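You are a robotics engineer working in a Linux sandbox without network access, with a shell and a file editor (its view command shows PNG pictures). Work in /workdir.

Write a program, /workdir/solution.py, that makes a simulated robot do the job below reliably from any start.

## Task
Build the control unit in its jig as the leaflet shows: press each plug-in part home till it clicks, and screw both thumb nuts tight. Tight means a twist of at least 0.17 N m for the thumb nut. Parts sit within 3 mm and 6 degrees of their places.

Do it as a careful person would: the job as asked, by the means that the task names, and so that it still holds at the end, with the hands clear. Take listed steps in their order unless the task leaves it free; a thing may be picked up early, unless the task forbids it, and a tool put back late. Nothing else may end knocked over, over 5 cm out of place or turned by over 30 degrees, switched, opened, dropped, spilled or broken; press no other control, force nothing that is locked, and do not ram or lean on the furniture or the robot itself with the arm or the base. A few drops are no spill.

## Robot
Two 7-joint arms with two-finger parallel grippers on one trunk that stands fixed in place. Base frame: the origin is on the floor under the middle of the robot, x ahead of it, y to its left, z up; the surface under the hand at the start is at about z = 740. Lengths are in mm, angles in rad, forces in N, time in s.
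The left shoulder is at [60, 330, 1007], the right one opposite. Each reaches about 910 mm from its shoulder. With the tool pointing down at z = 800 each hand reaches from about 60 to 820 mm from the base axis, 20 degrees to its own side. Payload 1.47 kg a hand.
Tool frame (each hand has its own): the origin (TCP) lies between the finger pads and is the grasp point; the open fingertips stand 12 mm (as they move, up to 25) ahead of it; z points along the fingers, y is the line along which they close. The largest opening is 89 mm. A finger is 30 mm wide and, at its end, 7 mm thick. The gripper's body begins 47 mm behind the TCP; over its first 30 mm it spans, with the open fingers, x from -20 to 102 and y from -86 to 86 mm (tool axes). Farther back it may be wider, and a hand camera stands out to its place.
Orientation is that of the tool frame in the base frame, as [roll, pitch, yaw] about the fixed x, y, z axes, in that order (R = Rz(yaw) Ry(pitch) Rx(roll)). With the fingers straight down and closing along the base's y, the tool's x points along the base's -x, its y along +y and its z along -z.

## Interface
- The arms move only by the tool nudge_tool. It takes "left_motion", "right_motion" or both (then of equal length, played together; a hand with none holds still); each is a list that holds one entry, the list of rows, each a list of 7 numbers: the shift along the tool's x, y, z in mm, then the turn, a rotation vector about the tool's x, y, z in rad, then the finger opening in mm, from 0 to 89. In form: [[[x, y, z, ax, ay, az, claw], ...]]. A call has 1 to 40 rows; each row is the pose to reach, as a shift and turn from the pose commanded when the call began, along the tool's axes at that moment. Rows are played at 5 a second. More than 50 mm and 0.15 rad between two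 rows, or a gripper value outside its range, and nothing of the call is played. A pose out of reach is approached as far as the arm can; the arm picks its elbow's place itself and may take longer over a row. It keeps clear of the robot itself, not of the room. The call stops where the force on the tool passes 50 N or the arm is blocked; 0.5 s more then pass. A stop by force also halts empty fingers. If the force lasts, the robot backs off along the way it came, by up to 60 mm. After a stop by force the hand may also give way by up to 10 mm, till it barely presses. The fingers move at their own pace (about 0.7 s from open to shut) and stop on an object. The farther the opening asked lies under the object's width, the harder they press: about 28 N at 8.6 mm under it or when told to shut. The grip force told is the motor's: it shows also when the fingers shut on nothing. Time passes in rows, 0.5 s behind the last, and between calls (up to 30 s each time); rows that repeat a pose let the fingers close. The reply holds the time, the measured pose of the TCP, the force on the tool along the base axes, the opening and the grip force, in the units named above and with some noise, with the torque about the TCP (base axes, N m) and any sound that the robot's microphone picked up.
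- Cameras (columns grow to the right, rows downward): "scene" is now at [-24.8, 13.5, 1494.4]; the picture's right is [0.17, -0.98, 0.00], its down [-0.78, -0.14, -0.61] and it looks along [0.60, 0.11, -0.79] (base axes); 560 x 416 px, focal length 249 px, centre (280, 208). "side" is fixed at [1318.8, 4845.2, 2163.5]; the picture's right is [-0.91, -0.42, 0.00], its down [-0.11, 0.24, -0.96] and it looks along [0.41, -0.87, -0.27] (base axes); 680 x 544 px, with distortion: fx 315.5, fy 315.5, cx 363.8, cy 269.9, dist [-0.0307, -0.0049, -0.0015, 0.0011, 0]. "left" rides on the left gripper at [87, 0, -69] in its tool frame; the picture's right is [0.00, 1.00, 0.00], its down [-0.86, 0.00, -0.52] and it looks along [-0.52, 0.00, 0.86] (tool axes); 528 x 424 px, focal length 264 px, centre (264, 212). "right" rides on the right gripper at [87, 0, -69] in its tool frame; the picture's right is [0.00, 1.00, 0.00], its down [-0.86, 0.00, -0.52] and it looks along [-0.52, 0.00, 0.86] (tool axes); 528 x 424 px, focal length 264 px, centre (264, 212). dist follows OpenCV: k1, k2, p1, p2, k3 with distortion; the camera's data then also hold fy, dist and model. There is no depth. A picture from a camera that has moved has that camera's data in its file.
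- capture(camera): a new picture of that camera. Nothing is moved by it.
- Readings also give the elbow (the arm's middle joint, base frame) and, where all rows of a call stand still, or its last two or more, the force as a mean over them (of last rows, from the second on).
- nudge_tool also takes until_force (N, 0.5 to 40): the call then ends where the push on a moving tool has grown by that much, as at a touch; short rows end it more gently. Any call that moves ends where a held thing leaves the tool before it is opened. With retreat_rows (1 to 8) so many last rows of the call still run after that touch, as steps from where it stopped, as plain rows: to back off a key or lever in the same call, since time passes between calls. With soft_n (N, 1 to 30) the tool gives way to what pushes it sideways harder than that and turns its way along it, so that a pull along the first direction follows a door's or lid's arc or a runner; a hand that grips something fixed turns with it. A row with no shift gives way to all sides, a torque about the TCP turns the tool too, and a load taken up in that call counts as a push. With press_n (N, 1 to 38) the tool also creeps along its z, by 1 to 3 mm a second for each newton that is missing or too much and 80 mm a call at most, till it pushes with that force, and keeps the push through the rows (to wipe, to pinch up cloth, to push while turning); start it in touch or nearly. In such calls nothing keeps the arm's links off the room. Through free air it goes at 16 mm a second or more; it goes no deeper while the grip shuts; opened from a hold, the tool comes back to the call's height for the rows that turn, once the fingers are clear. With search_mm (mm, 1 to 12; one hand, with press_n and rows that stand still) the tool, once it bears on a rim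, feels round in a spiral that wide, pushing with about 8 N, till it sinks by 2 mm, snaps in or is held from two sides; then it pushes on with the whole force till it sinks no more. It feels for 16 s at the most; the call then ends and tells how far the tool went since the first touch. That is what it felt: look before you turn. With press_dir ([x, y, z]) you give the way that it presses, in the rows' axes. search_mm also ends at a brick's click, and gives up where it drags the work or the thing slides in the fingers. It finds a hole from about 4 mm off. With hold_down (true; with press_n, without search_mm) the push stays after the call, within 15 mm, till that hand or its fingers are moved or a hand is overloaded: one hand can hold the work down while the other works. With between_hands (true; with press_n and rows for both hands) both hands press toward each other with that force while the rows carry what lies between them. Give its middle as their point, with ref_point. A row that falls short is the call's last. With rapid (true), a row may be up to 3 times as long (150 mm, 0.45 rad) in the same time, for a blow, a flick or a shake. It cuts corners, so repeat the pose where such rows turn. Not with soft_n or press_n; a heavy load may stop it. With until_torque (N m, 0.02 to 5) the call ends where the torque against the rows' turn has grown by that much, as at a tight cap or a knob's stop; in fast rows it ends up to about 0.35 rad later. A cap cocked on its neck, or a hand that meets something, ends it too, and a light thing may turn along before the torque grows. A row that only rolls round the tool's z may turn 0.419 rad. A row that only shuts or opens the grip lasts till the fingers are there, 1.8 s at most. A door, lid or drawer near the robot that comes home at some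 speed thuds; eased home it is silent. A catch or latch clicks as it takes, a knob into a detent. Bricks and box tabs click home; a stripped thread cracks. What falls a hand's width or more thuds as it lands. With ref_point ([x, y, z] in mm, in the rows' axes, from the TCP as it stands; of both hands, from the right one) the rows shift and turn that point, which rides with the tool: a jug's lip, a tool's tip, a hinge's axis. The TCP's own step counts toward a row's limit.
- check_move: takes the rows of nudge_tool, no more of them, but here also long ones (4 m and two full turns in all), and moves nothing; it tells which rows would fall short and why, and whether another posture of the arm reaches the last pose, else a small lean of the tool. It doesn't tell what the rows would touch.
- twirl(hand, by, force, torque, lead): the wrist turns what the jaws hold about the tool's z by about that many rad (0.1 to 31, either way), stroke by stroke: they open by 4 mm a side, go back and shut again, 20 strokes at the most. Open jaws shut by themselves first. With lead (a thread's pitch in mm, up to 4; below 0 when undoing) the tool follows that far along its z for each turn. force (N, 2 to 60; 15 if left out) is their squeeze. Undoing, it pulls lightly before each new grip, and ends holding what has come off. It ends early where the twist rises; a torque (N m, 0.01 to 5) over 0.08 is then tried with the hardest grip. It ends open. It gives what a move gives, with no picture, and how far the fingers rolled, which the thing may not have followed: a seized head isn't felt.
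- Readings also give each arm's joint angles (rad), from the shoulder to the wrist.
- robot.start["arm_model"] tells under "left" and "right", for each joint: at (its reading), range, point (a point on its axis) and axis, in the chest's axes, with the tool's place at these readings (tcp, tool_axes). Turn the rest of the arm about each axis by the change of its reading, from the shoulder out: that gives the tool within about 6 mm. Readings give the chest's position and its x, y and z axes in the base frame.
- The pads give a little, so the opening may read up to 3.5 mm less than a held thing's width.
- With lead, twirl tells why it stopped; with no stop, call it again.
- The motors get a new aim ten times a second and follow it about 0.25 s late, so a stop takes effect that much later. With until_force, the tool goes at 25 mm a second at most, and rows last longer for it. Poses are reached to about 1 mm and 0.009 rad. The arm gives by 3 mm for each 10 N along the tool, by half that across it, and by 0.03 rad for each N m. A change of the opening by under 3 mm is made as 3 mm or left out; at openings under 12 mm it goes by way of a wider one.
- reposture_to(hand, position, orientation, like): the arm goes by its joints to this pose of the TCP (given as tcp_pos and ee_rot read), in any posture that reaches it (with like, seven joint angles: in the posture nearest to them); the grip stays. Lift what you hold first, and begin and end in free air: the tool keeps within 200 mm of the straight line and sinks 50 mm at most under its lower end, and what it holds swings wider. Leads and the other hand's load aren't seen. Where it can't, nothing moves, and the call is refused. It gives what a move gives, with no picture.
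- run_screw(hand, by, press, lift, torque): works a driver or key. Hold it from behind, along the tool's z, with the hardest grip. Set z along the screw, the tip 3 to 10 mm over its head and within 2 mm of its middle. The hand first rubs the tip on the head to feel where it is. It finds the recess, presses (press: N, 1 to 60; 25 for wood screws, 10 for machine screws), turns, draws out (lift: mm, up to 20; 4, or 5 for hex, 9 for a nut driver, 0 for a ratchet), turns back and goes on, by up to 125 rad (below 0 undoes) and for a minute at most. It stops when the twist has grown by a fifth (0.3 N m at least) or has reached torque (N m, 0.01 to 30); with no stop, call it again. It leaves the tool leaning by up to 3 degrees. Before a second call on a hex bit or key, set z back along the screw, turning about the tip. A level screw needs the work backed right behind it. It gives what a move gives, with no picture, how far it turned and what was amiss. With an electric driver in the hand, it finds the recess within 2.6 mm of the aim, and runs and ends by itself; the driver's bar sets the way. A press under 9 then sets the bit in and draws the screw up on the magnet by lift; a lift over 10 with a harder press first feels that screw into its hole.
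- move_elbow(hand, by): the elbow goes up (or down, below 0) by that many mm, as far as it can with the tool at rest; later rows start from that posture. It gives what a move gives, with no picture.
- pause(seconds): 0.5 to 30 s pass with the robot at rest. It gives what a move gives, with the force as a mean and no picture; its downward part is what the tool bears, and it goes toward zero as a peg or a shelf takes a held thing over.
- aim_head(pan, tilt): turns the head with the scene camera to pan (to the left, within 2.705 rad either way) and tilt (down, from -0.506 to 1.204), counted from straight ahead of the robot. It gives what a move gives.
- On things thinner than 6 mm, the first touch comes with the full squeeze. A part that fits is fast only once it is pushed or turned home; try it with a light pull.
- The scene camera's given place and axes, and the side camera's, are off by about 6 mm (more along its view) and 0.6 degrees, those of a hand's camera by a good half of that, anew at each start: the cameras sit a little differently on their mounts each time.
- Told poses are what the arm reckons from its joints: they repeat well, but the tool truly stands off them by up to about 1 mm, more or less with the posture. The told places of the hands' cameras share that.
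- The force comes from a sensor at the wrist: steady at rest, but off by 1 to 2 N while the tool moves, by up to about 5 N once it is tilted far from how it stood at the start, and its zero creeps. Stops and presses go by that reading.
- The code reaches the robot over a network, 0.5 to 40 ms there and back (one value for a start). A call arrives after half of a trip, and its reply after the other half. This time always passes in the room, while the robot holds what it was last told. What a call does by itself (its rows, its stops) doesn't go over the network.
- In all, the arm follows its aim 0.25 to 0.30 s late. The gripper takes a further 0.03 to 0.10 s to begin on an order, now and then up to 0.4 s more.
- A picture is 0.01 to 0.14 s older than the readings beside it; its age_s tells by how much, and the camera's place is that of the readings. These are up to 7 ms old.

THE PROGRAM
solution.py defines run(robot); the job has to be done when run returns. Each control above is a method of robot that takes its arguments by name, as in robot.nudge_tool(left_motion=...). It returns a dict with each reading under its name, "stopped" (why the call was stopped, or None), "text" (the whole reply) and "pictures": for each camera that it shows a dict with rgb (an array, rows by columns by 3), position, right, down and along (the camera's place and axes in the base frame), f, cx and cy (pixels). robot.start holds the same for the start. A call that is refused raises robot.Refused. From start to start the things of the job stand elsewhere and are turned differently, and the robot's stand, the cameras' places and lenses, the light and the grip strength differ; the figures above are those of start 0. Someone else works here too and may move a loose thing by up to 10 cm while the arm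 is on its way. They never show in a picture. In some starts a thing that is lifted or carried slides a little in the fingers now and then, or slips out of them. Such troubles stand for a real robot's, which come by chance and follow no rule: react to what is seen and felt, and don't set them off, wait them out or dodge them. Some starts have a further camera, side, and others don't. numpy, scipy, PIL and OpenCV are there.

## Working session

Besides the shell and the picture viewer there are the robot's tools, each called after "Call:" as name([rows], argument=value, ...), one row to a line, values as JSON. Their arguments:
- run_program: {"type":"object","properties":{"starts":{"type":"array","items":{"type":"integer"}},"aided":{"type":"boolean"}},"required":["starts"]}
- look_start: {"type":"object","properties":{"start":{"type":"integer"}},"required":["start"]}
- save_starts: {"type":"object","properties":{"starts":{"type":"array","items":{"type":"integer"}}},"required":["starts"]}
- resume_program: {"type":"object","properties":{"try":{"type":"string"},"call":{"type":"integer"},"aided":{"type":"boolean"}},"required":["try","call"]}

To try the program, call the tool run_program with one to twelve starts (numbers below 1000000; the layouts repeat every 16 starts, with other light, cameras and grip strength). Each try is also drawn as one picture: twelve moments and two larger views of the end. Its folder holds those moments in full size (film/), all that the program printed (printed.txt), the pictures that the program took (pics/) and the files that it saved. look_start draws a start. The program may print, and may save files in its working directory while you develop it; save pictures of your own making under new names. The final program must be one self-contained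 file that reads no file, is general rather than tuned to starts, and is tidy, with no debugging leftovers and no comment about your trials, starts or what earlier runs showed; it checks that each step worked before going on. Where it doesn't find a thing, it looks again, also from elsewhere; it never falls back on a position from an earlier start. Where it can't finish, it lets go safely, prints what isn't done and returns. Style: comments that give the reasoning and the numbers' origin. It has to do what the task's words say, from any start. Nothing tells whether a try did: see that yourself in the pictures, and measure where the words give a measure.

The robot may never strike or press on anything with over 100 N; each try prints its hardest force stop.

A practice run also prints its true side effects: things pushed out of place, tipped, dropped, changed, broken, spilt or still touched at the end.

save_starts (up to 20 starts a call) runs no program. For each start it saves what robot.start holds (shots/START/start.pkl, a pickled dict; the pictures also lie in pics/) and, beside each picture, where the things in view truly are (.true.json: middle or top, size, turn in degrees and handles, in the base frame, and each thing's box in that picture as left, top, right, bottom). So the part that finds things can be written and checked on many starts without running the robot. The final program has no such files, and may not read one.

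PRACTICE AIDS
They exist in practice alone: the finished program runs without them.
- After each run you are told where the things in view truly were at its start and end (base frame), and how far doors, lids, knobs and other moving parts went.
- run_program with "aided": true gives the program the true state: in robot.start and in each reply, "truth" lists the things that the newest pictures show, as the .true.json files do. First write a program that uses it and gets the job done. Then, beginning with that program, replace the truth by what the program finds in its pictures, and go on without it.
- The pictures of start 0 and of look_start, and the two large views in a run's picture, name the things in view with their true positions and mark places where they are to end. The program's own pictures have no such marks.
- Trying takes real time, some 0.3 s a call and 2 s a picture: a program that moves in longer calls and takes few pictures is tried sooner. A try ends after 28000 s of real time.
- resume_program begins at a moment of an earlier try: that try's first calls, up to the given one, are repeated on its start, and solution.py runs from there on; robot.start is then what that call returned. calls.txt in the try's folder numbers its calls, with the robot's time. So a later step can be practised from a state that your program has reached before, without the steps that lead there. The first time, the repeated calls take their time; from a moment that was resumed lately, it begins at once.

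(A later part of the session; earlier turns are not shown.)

```bash
cd /workdir && wc -l src/*.py && ls runs | tail -20
```

```text
    10 src/00_head.py
   170 src/10_geom.py
   181 src/20_models.py
   219 src/30_vision.py
   310 src/35_find.py
   175 src/40_bench.py
   364 src/50_arm.py
   119 src/60_grasp.py
   503 src/70_job.py
  2051 total
017_start48
017_start49
017_start50
017_start51
017_start52
017_start53
017_start54
017_start55
018_start56
018_start57
018_start58
018_start59
018_start60
018_start61
018_start62
018_start63
018_start64
018_start65
018_start66
018_start69
```

```bash
cd /workdir && cat src/70_job.py
```

```text
# ---------------------------------------------------------------------------
# The job.
# ---------------------------------------------------------------------------
class Step:
    """A part's place on the jig or the board, and how far it slides to get there."""

    def __init__(self, kind, base, xy, height, travel):
        self.kind, self.base, self.place, self.travel = kind, base, pose([*xy, height]), travel


# Viewpoints change from one look to the next, so that glare or a blind spot doesn't recur.
SHIFTS = (0, -30, 30, -15, 15)                    # of a scan of the mat
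ASKEW = (0.5, -0.5, 0.8, -0.3, 0.3, -0.8)         # rad, of two close views from a part's axis
NUT_TORQUE = 0.25                                 # N m: well over the 0.17 that is asked
NUT_PITCH = 0.8                                   # an M5 thread
BOARD_TOP, COVER_TOP = POST_TOP + 2.2, CASE_RIM + 41.2
STEPS = (
    [Step(COPPER, JIG, (0, 0), CASE_FLOOR + 8, 3),
     Step(POWER_BOARD, JIG, (0, 0), POST_TOP, STUD_TOP - POST_TOP),
     Step(MODULE, BOARD, MODULE_SOCKET, 37.1, 6.8)]
    + [Step(CAPACITOR, BOARD, xy, 34.2, 8) for xy in CAPACITOR_SOCKETS]
    + [Step(RELAYS[index == 1], BOARD, xy, 38.2, 9.7) for index, xy in enumerate(RELAY_SOCKETS)]
    + [Step(kind, BOARD, xy, 22.5, 6.6) for kind, xy in zip(FUSES, FUSE_SOCKETS)]
    + [Step(LINK, BOARD, xy, 25, 9) for xy in LINK_SOCKETS]
    + [Step(SPACER, JIG, xy, BOARD_TOP + 42, STUD_TOP - BOARD_TOP) for xy in STUDS]
    + [Step(UNIT_COVER, JIG, (0, 0), CASE_RIM, 11)]
    + [Step(NUT, JIG, xy, COVER_TOP + 14, STUD_TOP - COVER_TOP) for xy in STUDS])


def squared(kind, grip):
    """The pose in the tool frame that a part takes as the pads shut on it."""
    middle, R = at(grip, kind.top - Z * kind.body[2] / 2), grip[:3, :3]
    across = max(np.r_[R.T, -R.T], key=lambda axis: axis[1])
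    if kind.round and abs(R[1, 2]) < 0.7:
        across = unit(Y - R[1, 2] * R[:, 2])
    return pose(-middle[1] * Y) @ about(middle, align(across, Y)) @ grip


def must_tip(kind, T):
    """Whether a part stands so that neither hand could get at its top."""
    return abs(T[2, 2]) < 0.7 if kind in (NUT, COPPER) else T[2, 2] < -0.7 and not kind.two_way


def laid_down(kind, tool, grip, tipped):
    """The pose at the origin in which to let go of a part that the tool holds: flat, after a
    quarter turn if it is to be tipped, and as low as the fingers allow."""
    if abs(grip[2, :3]).max() > 0.98:             # held square: the hand can point straight down
        tool = pose(R=down(0))
    if tipped:
        tool = min((tool @ spin(side * np.pi / 2 * Y) for side in SIDES), key=lambda T: T[2, 2])
    T, width = settled(kind, tool @ grip, 0), kind.width(grip)
    lowest = at(T @ inv(grip), sweep(width, width + 14).points)[:, 2].min()
    return pose(-at(T, kind.shape.middle) * [1, 1, 0] + max(-lowest, 0) * Z) @ T


def can_tip(grasp):
    """To tip a part by a quarter turn, the hand has to lean about half of that the other
    way first, so that it ends clear of the table."""
    grip = squared(grasp.kind, grasp.grip)
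    tool = pose(1 * Z) @ laid_down(grasp.kind, grasp.tool, grip, True) @ inv(grip)
    width, bare = grasp.kind.width(grip), Room(np.zeros((0, 3)), 0)
    return (not must_tip(grasp.kind, tool @ grip) and tool[2, 2] < -0.45
            and hand_fits(bare, tool, width, width + 14))


class Job:
    def __init__(self, robot):
        self.bench, readings = Bench(), dict(robot.start)
        self.left, self.right = (Arm(robot, name, readings, self.bench) for name in ("left", "right"))
        self.left.other, self.right.other = self.right, self.left
        self.arms = self.left, self.right
        self.done = 0                             # how many of the steps
        self.shifts, self.askew = itertools.cycle(SHIFTS), itertools.cycle(ASKEW)
        self.tried, self.awkward = [], []         # in this step: grasps made, parts out of reach

    # -- Looking -------------------------------------------------------------

    def scan(self, arm, shift):
        """Overlapping views of this arm's part of the mat."""
        rows = (560, 330, 110) if arm is self.left else (-60, -280)
        return [arm.look_down((x + shift, y + shift), 290) for row, y in enumerate(rows)
                for x in (400, 565, 730)[::1 - 2 * (row % 2)]]

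    def survey(self):
        """Calibrate both cameras and find everything on the mat."""
        bench, shift = self.bench, next(self.shifts)
        views = {arm: arm.calibrate(self.scan(arm, shift)) for arm in (self.right, self.left)}
        bench.find_mat(views[self.left] + views[self.right])
        eye = np.array([640.0 + shift, 150, 1150])
        R = down(heading(eye - self.left.chain.shoulder), 0.8)
        self.left.go(pose(eye - R @ CAMERA[:3, 3], R))
        far = [view for own in views.values() for view in own if view.T[0, 3] > 650]
        bench.settle(LEAFLET, find_leaflet(far + [self.left.look()], Plan(*BEHIND_WORK, 6), bench.table))
        for shape in (JIG, TRAY, BOARD, COVER):
            bench.seek(shape, views[self.right if shape is TRAY else self.left], MAT_AREA)
        if len(bench.large) < 5:
            raise Trouble("the jig, the tray, the board, the cover or the leaflet wasn't found")
        for arm, shape in ((self.left, JIG), (self.right, TRAY)):
            bench.large[shape], views[arm] = arm.square_up(shape, bench.large[shape], views[arm])
        bench.take_stock(list(views.values()), Plan(*WORK_AREA, 2))

    def search_mat(self):
        """Look over all of the mat again."""
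        shift = next(self.shifts)
        views = [self.scan(arm, shift) for arm in self.arms]
        self.bench.seek(TRAY, views[1], MAT_AREA)
        for step in STEPS[self.done:]:
            if step.kind.large:
                self.bench.seek(step.kind.shape, views[0], MAT_AREA)
        self.bench.take_stock(views, Plan(*WORK_AREA, 2))

    def examine(self, part):
        """Look closely at where a part is thought to be, from over both its ends, with the
        hand that is likely to take it. Returns the part as it is seen there, or None."""
        bench, xy, along = self.bench, part.middle[:2], part.T[:3, 2]
        choice = self.direct_grasp(part.kind, part.T, bench.room())
        arm = choice[0] if choice else min(self.arms, key=lambda arm: norm(part.middle - arm.chain.shoulder))
        if abs(along[2]) > 0.7:
            along = np.cross(Z, part.middle - arm.chain.shoulder)
        along = unit(along @ turn(next(self.askew) * Z) * [1, 1, 0])[:2]
        views = [arm.look_down(xy + side * 75 * along, 190) for side in SIDES]
        for reach in (30, 110):                   # someone may have moved it by 10 cm
            bench.take_stock([views], Plan(xy - reach - 40, xy + reach + 40, 2))
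            for again in bench.known(part.kind):
                if norm(again.middle[:2] - xy) < reach:
                    return again if reach == 30 else None
        return None

    def locate(self, kind):
        for _ in range(6):
            if not self.bench.known(kind):
                self.search_mat()
            # Of like parts, one that has given trouble waits for its turn.
            for part in sorted(self.bench.known(kind), key=lambda part: self.troubles(part.middle))[:1]:
                part = self.examine(part)
                if part:
                    return part
        raise Trouble(f"no {kind.name} was found")

    def locate_large(self, kind):
        bench, arm, shape = self.bench, self.left, kind.shape
        for _ in range(3):
            place = bench.large[shape][:3, 3]
            across = unit(np.cross(Z, place - arm.chain.shoulder))
            views = [arm.look_down(place + side * 70 * across, 270) for side in SIDES]
            if not bench.seek(shape, views, (place - 260, place + 260)):
                self.search_mat()
            elif norm(bench.large[shape][:3, 3] - place) < 40:
                return Part(kind, bench.large[shape])
        raise Trouble(f"the {kind.name} wasn't found")

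    # -- Getting a part into the left hand -------------------------------------

    def seat(self, step, grip, room):
        """Of the part's like poses in its place, the one that leaves the hand most room.
        Returns how it is turned, and the opening at which to let go."""
        kind = step.kind
        width = kind.width(grip)
        yaws = np.radians([0] if kind.large else range(0, 360, 30 if kind.round else 180))
        place = self.bench.large[step.base] @ step.place
        outward = place[:3, 3] - self.left.chain.shoulder
        tools = sorted(((place @ spin(yaw * Z) @ inv(grip), yaw) for yaw in yaws),
                       key=lambda option: -option[0][:3, 0] @ outward)
        for margin, play, (tool, yaw) in itertools.product((3.5, 2, 0.4), (4, 2), tools):
            if (hand_fits(room, tool, width, min(width + 2 * play, 89), margin) and self.left.reaches(tool)
                    and self.left.reaches(pose((step.travel + 50) * Z) @ tool)):
                return spin(yaw * Z), np.clip(width + 2 * min(play, 3), 13, 89)
        return None

    def troubles(self, place):
        """How often a part at this place has defied the hands."""
        grasps = sum(norm(tool[:2, 3] - place[:2]) < 35 for tool in self.tried)
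        return grasps // 2 + sum(norm(other - place) < 20 for other in self.awkward)

    def fresh(self, grasp):
        """A grasp that has failed twice isn't tried again."""
        return sum(np.less(apart(grasp.tool, tool), (12, 0.2)).all() for tool in self.tried) < 2

    def direct_grasp(self, kind, T, room):
        """An arm and a grasp that lead to the part's place without setting it down."""
        grasp = plan_grasp(self.left, kind, T, TOP, room, lambda grasp:
                           self.fresh(grasp) and self.seat(STEPS[self.done], grasp.grip, room))
        if grasp:
            return self.left, grasp
        grasp = not kind.large and plan_grasp(self.right, kind, T, SIDE, room, self.fresh)
        return (self.right, grasp) if grasp else None

    def moving_grasp(self, kind, T, room):
        """An arm and a grasp to move the part with."""
        def suits(grasp):
            return self.fresh(grasp) and (not must_tip(kind, T) or can_tip(grasp))

        for accept in (suits, self.fresh):        # where it can't be tipped, it is only moved
            choices = [(arm, plan_grasp(arm, kind, T, ANY, room, accept)) for arm in self.arms]
            if any(grasp for _, grasp in choices):
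                return min(choices, key=lambda choice: choice[1].cost if choice[1] else np.inf)
        return None

    def close_in(self, arm, grasp):
        """See once more where the part is, then take it."""
        kind, giver = grasp.kind, arm.other if arm.other.load else None
        overlap = tip(grasp.width) - at(grasp.grip, kind.shape.points)[:, 2].min()
        views = arm.approach(grasp.tool @ pose(-min(overlap + 7, 30) * Z), grasp.opening, not giver)
        views = [view.behind(giver.bodies() if giver else []).moved(inv(grasp.tool)) for view in views]
        # Turning a standing cylinder changes nothing, so noise mustn't turn the hand.
        turning = 1e-4 if kind.round and abs(grasp.grip[2, 2]) > 0.7 else 0.05
        seen = Sighting(kind, grasp.grip, views, (3, 3, 3, 0.003, 0.003, turning), (8, 5, 3, 2, 1.5))
        seen = Sighting(kind, seen.T, views[1:], NO_SLACK, (1.5,))
        moved = seen.middle - at(grasp.grip, kind.shape.middle)
        note("take", kind.name, arm.name, "cost", grasp.cost, "rating", seen.rating, "moved", moved, rotvec(seen.T @ inv(grasp.grip)), show=(views, [(kind.shape, seen.T)]))
        if not seen.present or norm(moved) > 6:
            raise Trouble(f"the {kind.name} is no longer where it was")
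        truly = oriented(kind, seen.T, views)
        if truly is not seen.T:
            if giver:
                giver.grip = giver.grip @ inv(seen.T) @ truly
            raise Trouble(f"the {kind.name} is another way round than it seemed")
        T = grasp.tool @ seen.T
        tool = T @ inv(grasp.grip)
        if norm(moved[:2]) > 1.5:
            arm.line(tool @ pose((inv(tool) @ arm.goal)[2, 3] * Z))
        # Heights are seen to 2 mm only, so beside a thin part the fingers feel for the floor.
        extra = 3 if grasp.use != TOP and kind.body.min() < 13 else 0
        short = arm.feel(tool @ pose(extra * Z), 4 if extra else 6, 4 + extra)
        note("felt", short, extra, at(arm.tool, sweep(grasp.width, grasp.opening).points)[:, 2].min() - 740)
        if short > 1.5 + extra:
            raise Trouble(f"the fingers met something on their way to the {kind.name}")
        growth = tip(grasp.width) - tip(grasp.opening)
        if short and growth > 1:                  # they reach farther as they shut
            arm.back_off(growth)
        if not arm.take(kind, T):
            self.bench.empty_places.append(at(T, kind.shape.middle))
            raise Trouble(f"the {arm.name} hand didn't get the {kind.name}")
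        note("grip", at(arm.grip, kind.top) - at(grasp.grip, kind.top), arm.gap)

    def pick(self, arm, part, grasp):
        self.tried.append(grasp.tool)
        self.close_in(arm, grasp)
        self.bench.forget(part)
        if arm.feel(pose(20 * Z) @ arm.goal, 15, 0):
            arm.release(grasp.opening)
            raise Trouble(f"the {part.kind.name} doesn't come free")
        arm.check_load()

    def resting_place(self, arm, tipped):
        """A free place to set the arm's load down, if possible one with a direct grasp."""
        kind, room, width = arm.load, self.bench.room(), arm.load.width(arm.grip)
        T = laid_down(kind, arm.tool, arm.grip, tipped)
        shoulders = np.array([arm.chain.shoulder, self.arms[int(abs(T[2, 2]) < 0.7)].chain.shoulder])
        places, tried, fallback = self.bench.free_places(), [], None
        for place in sorted(places, key=lambda place: abs(norm(shoulders - place) - EASY_REACH).max()):
            if len(tried) < 14 and all(norm(place - other) > 20 for other in tried):
                tried.append(place)
                # Best with its top toward the right shoulder: that hand's wrist then stays unturned.
                first = heading(shoulders[1] - place) - heading(T[:3, 2] - 0.01 * (T @ inv(arm.grip))[:3, 0])
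                for yaw in first + np.radians([0, 35, -35, 70, -70, 105, -105, 140, -140]):
                    rest = pose(place, turn(yaw * Z)) @ T
                    tool = pose(1 * Z) @ rest @ inv(arm.grip)
                    if (hand_fits(room, tool, width, width + 14) and arm.reaches(tool)
                            and arm.reaches(pose(30 * Z) @ tool)):
                        fallback = rest if fallback is None else fallback
                        choice = self.direct_grasp(kind, settled(kind, rest, place[2]), room)
                        if choice and choice[1].opening - choice[1].width > 13:
                            return rest
        if fallback is None and not tipped:
            raise Trouble(f"there is no room to set the {kind.name} down")
        return self.resting_place(arm, False) if fallback is None else fallback

    def set_down(self, arm):
        kind, rest = arm.load, self.resting_place(arm, must_tip(arm.load, arm.tool @ arm.grip))
        note("set down", kind.name, rest[:3, 3])
        tool = rest @ inv(arm.grip)
        arm.go(pose(20 * Z) @ tool)
        arm.feel(pose(-1.5 * Z) @ tool, 3, 6)
        part = Part(kind, arm.tool @ arm.grip)
        arm.release(arm.gap + 14)
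        self.bench.remember(part)
        arm.back_off(35)

    def hand_over(self):
        """The hands meet at a right angle over the tray, each leaning by half of it."""
        giver, taker, kind = self.right, self.left, self.right.load
        meeting = self.bench.large[TRAY][:3, 3] + 120 * Z
        giver.go(pose(meeting, frame(-Y - Z, Y - Z)) @ pose(-giver.grip[:3, 3]))
        T = giver.tool @ giver.grip
        R = frame(X, -T[:3, 2])
        width = kind.width(squared(kind, inv(pose(R=R)) @ T))
        tool = pose(T[:3, 3], R) @ pose((kind.bite - tip(width)) * Z)
        taker.go(tool @ pose([-50, 0, -110]), width + 14, alone=False)
        self.close_in(taker, Grasp(kind, T, TOP, tool, width, 7, 0))
        giver.release(giver.gap + 14)
        giver.back_off(80, 120)
        taker.check_load()

    def fetch(self, kind):
        for _ in range(4):
            part = self.locate_large(kind) if kind.large else self.locate(kind)
            room = self.bench.room()
            choice = self.direct_grasp(kind, part.T, room) or self.moving_grasp(kind, part.T, room)
            if not choice:
                self.awkward.append(part.middle)
                raise Trouble(f"no hand can get at the {kind.name}")
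            arm, grasp = choice
            self.pick(arm, part, grasp)
            if grasp.use == SIDE:
                self.hand_over()
            if grasp.use != ANY:
                return
            self.set_down(arm)
        raise Trouble(f"the {kind.name} doesn't come to lie well")

    # -- Fitting ---------------------------------------------------------------

    def refit(self, shape, views, reaches=(6, 4, 2, 1.5)):
        """The pose of the jig, or of the board, which has some play on the studs."""
        arm, bench = self.left, self.bench
        hiding = bench.fitted + [(other, bench.large[other]) for other in (BOARD, COVER)
                                 if other is not shape and other in bench.large]
        views = [view.behind(hiding + ([(arm.load.shape, view.T @ inv(arm.mount) @ arm.grip)]
                                       if arm.load else [])) for view in views]
        slack = (0.3, 0.3, 0.3, 1e-4, 1e-4, 1e-3) if shape is JIG else (1, 1, 0.3, 3e-4, 3e-4, 0.02)
        fit = Fit(shape, bench.large[shape], views, slack, reaches, 4, True)
        note("refit", fit.support, (fit.T - bench.large[shape])[:3, 3], rotvec(fit.T @ inv(bench.large[shape])))
        if fit.support > 0.15:
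            bench.large[shape] = fit.T
        return bench.large[shape]

    def line_up(self, step):
        """Hold the part over its place and see both together, so that what is amiss with
        the arm's own pose drops out. Returns the part's pose on its base, and the opening."""
        arm, bench = self.left, self.bench
        seat = self.seat(step, arm.grip @ pose(-2 * Z), bench.room())
        if not seat:
            self.set_down(arm)
            raise Trouble("it can't be fitted as it is held")
        place, hover = step.place @ seat[0], step.travel + (25 if step.kind.large else 12)
        views = arm.approach(pose(hover * Z) @ bench.large[step.base] @ place @ inv(arm.grip))
        arm.check_load()
        arm.regard(views)
        self.refit(step.base, views)
        note("base", show=(views[1:], [(step.kind.shape, arm.tool @ arm.grip), (step.base, bench.large[step.base])]))
        return place, seat[1]

    def lower(self, step, home):
        """Let the held part down to its first touch."""
        arm = self.left
        tool = home @ inv(arm.grip)
        arm.line(pose((step.travel + 4) * Z) @ tool, speed=40)
        if not arm.feel(pose((step.travel - 4) * Z) @ tool, 5, 8) and step.travel > 4:
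            arm.feel(pose(-1 * Z) @ tool, 8)
        note("lowered", arm.tool[:3, 3] - tool[:3, 3])
        arm.check_load()

    def height(self, home):
        """How far the held part is above its place."""
        return (self.left.tool @ self.left.grip - home)[2, 3]

    def let_go(self, opening):
        arm = self.left
        arm.release(opening)
        arm.line(pose(25 * Z) @ arm.goal, pose(25 * Z) @ arm.goal, speed=70)

    def plug_in(self, step, home, opening):
        """Press a part till it clicks. The grip holds to 25 N or more; a part that slides in
        it is pressed home with the fingertips. It is never pulled back out of its
        contacts: the board, which lies loose, would come along."""
        arm, kind, clicks = self.left, step.kind, self.left.clicks
        self.lower(step, home)
        # Only a link slides freely nearly all the way; the others meet their contacts at once.
        if self.height(home) > step.travel - (3 if kind is LINK else 0.5):
            arm.search(2)
        if kind is not LINK and arm.clicks == clicks and self.height(home) < 1:
            if kind is CAPACITOR:                 # it goes in freely when it is upside down
                arm.grip = reversed_ends(kind, arm.grip)
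            raise Trouble("no contact took it")
        clicked = arm.clicks > clicks or arm.press()
        note("pressed", self.height(home), clicked)
        self.let_go(opening)
        if not clicked:
            touch = pose(home[:3, 3] + tip(0) * Z, arm.goal)
            arm.line(pose((step.travel + 5) * Z) @ touch, speed=40, claw=0)
            clicked = arm.feel(pose(-2 * Z) @ touch, 5, 12) > 0 and arm.press()
            self.let_go(opening)
        return clicked

    def lay_in(self, step, home, opening):
        """Let a part down over the studs or into its nest."""
        self.lower(step, home)
        if self.height(home) > 2:
            self.left.search(3)
            self.left.feel(pose(-(self.height(home) + 1) * Z) @ self.left.goal, 8)
            note("searched", (self.left.tool @ self.left.grip - home)[:3, 3])
            if self.height(home) > 2.5:
                raise Trouble("it doesn't go down into its place")
        self.let_go(opening)
        return True

    def screw_on(self, step, home, opening):
        """A nut slips 3 mm onto its stud and then takes about six turns. It is tight once
        a fresh grip, too, meets the torque at once."""
        arm = self.left
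        self.lower(step, home)
        if self.height(home) > step.travel - 2:
            arm.search(3)
            note("searched", (self.left.tool @ self.left.grip - home)[:3, 3])
            if self.height(home) > step.travel - 2:
                raise Trouble("it doesn't slip onto its stud")
        arm.release(opening + 4)
        # The wrist turns about the stud, with the fingertips 6 mm over the cover.
        tool = pose(home[:3, 3] + (tip(opening) + 6 - NUT.height) * Z, frame(arm.goal[:3, 0], -Z))
        for _ in range(8):
            arm.line(pose(3 * Z) @ tool, tool, tool, speed=20)
            reply = arm.call("twirl", hand=arm.name, by=31, force=20, torque=NUT_TORQUE, lead=NUT_PITCH)
            arm.aim, arm.claw, stop = arm.told, opening + 7, reply["stopped"] or ""
            note("twirled", (arm.tool - tool)[:3, 3], reply["fingers rolled"], stop, reply.get("heard"))
            tight = "torque" in stop and reply["fingers rolled"] < 1.5
            if tight or arm.gap < NUT.body[0] - 4:
                break
        self.let_go(opening + 7)
        return tight

    def fit(self, step):
        """Put the held part in its place. A plug's click shows that it is home; anything
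        else has to be seen there once it is let go."""
        arm, kind, bench = self.left, step.kind, self.bench
        place, opening = self.line_up(step)
        method = self.plug_in if kind in PLUGS else self.screw_on if kind is NUT else self.lay_in
        fast = method(step, bench.large[step.base] @ place, opening)
        views = [arm.look(HAND_SHADE)]
        home = bench.large[step.base] @ place
        seen = Sighting(kind, home, views, (2, 2, 0.02, 1e-4, 1e-4, 0.05), (7, 4, 2, 1.5), True)
        note("after", kind.name, seen.rating, (seen.T - home)[:3, 3], show=(views, [(kind.shape, home)]))
        if not fast or kind not in PLUGS and (not seen.present or apart(seen.T, home)[0] > 2.6):
            bench.remember(Part(kind, home))
            raise Trouble("it isn't home")
        if kind.large:
            bench.large[kind.shape] = home
        else:
            bench.fitted.append((kind.shape, home))

    # -- Carrying on after trouble ---------------------------------------------

    def recover(self, keep):
        """Draw the hands back, and set down what they hold unless it is to be kept."""
        for arm in self.arms:
            if arm.load and arm.empty:
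                T = arm.tool @ arm.grip
                self.bench.remember(Part(arm.load, settled(arm.load, T, self.bench.table), SURE_RATING))
                arm.load = None
            if apart(arm.tool, arm.other.tool)[0] < 110 or not arm.clear([arm.tool], 12):
                arm.feel(arm.goal @ pose(-60 * Z), 20, 0)
        for arm in self.arms:
            if arm.load and not (keep and arm is self.left and arm.grip[2, 2] < -0.6):
                self.set_down(arm)

    def do(self, step):
        self.tried, self.awkward = [], []
        for attempt in range(14):
            try:
                if attempt:
                    self.recover(keep=attempt % 3 > 0)
                if not self.left.load:
                    self.fetch(step.kind)
                return self.fit(step)
            except Trouble as trouble:
                print(f"{step.kind.name}: {trouble}")
        raise Trouble(f"the {step.kind.name} couldn't be fitted")

    def work(self):
        for _ in SHIFTS:
            try:
                self.survey()
                break
            except Trouble as trouble:
                print(f"survey: {trouble}")
        else:
            raise Trouble("the things of the job weren't found")
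        # The leaflet's steps are numbered, so one that fails ends the job.
        for step in STEPS:
            self.do(step)
            self.done += 1

    def stand_clear(self):
        """Set down whatever is still held and take both hands away."""
        for action in (lambda: self.recover(keep=False), self.left.park, self.right.park):
            try:
                action()
            except Trouble as trouble:
                print(f"standing clear: {trouble}")


def run(robot):
    job = Job(robot)
    try:
        job.work()
        print("The control unit is built.")
    except Trouble as trouble:
        print(f"Stopped, as {trouble}.")
        print("Not fitted:", ", ".join(step.kind.name for step in STEPS[job.done:]))
    finally:
        job.stand_clear()
```

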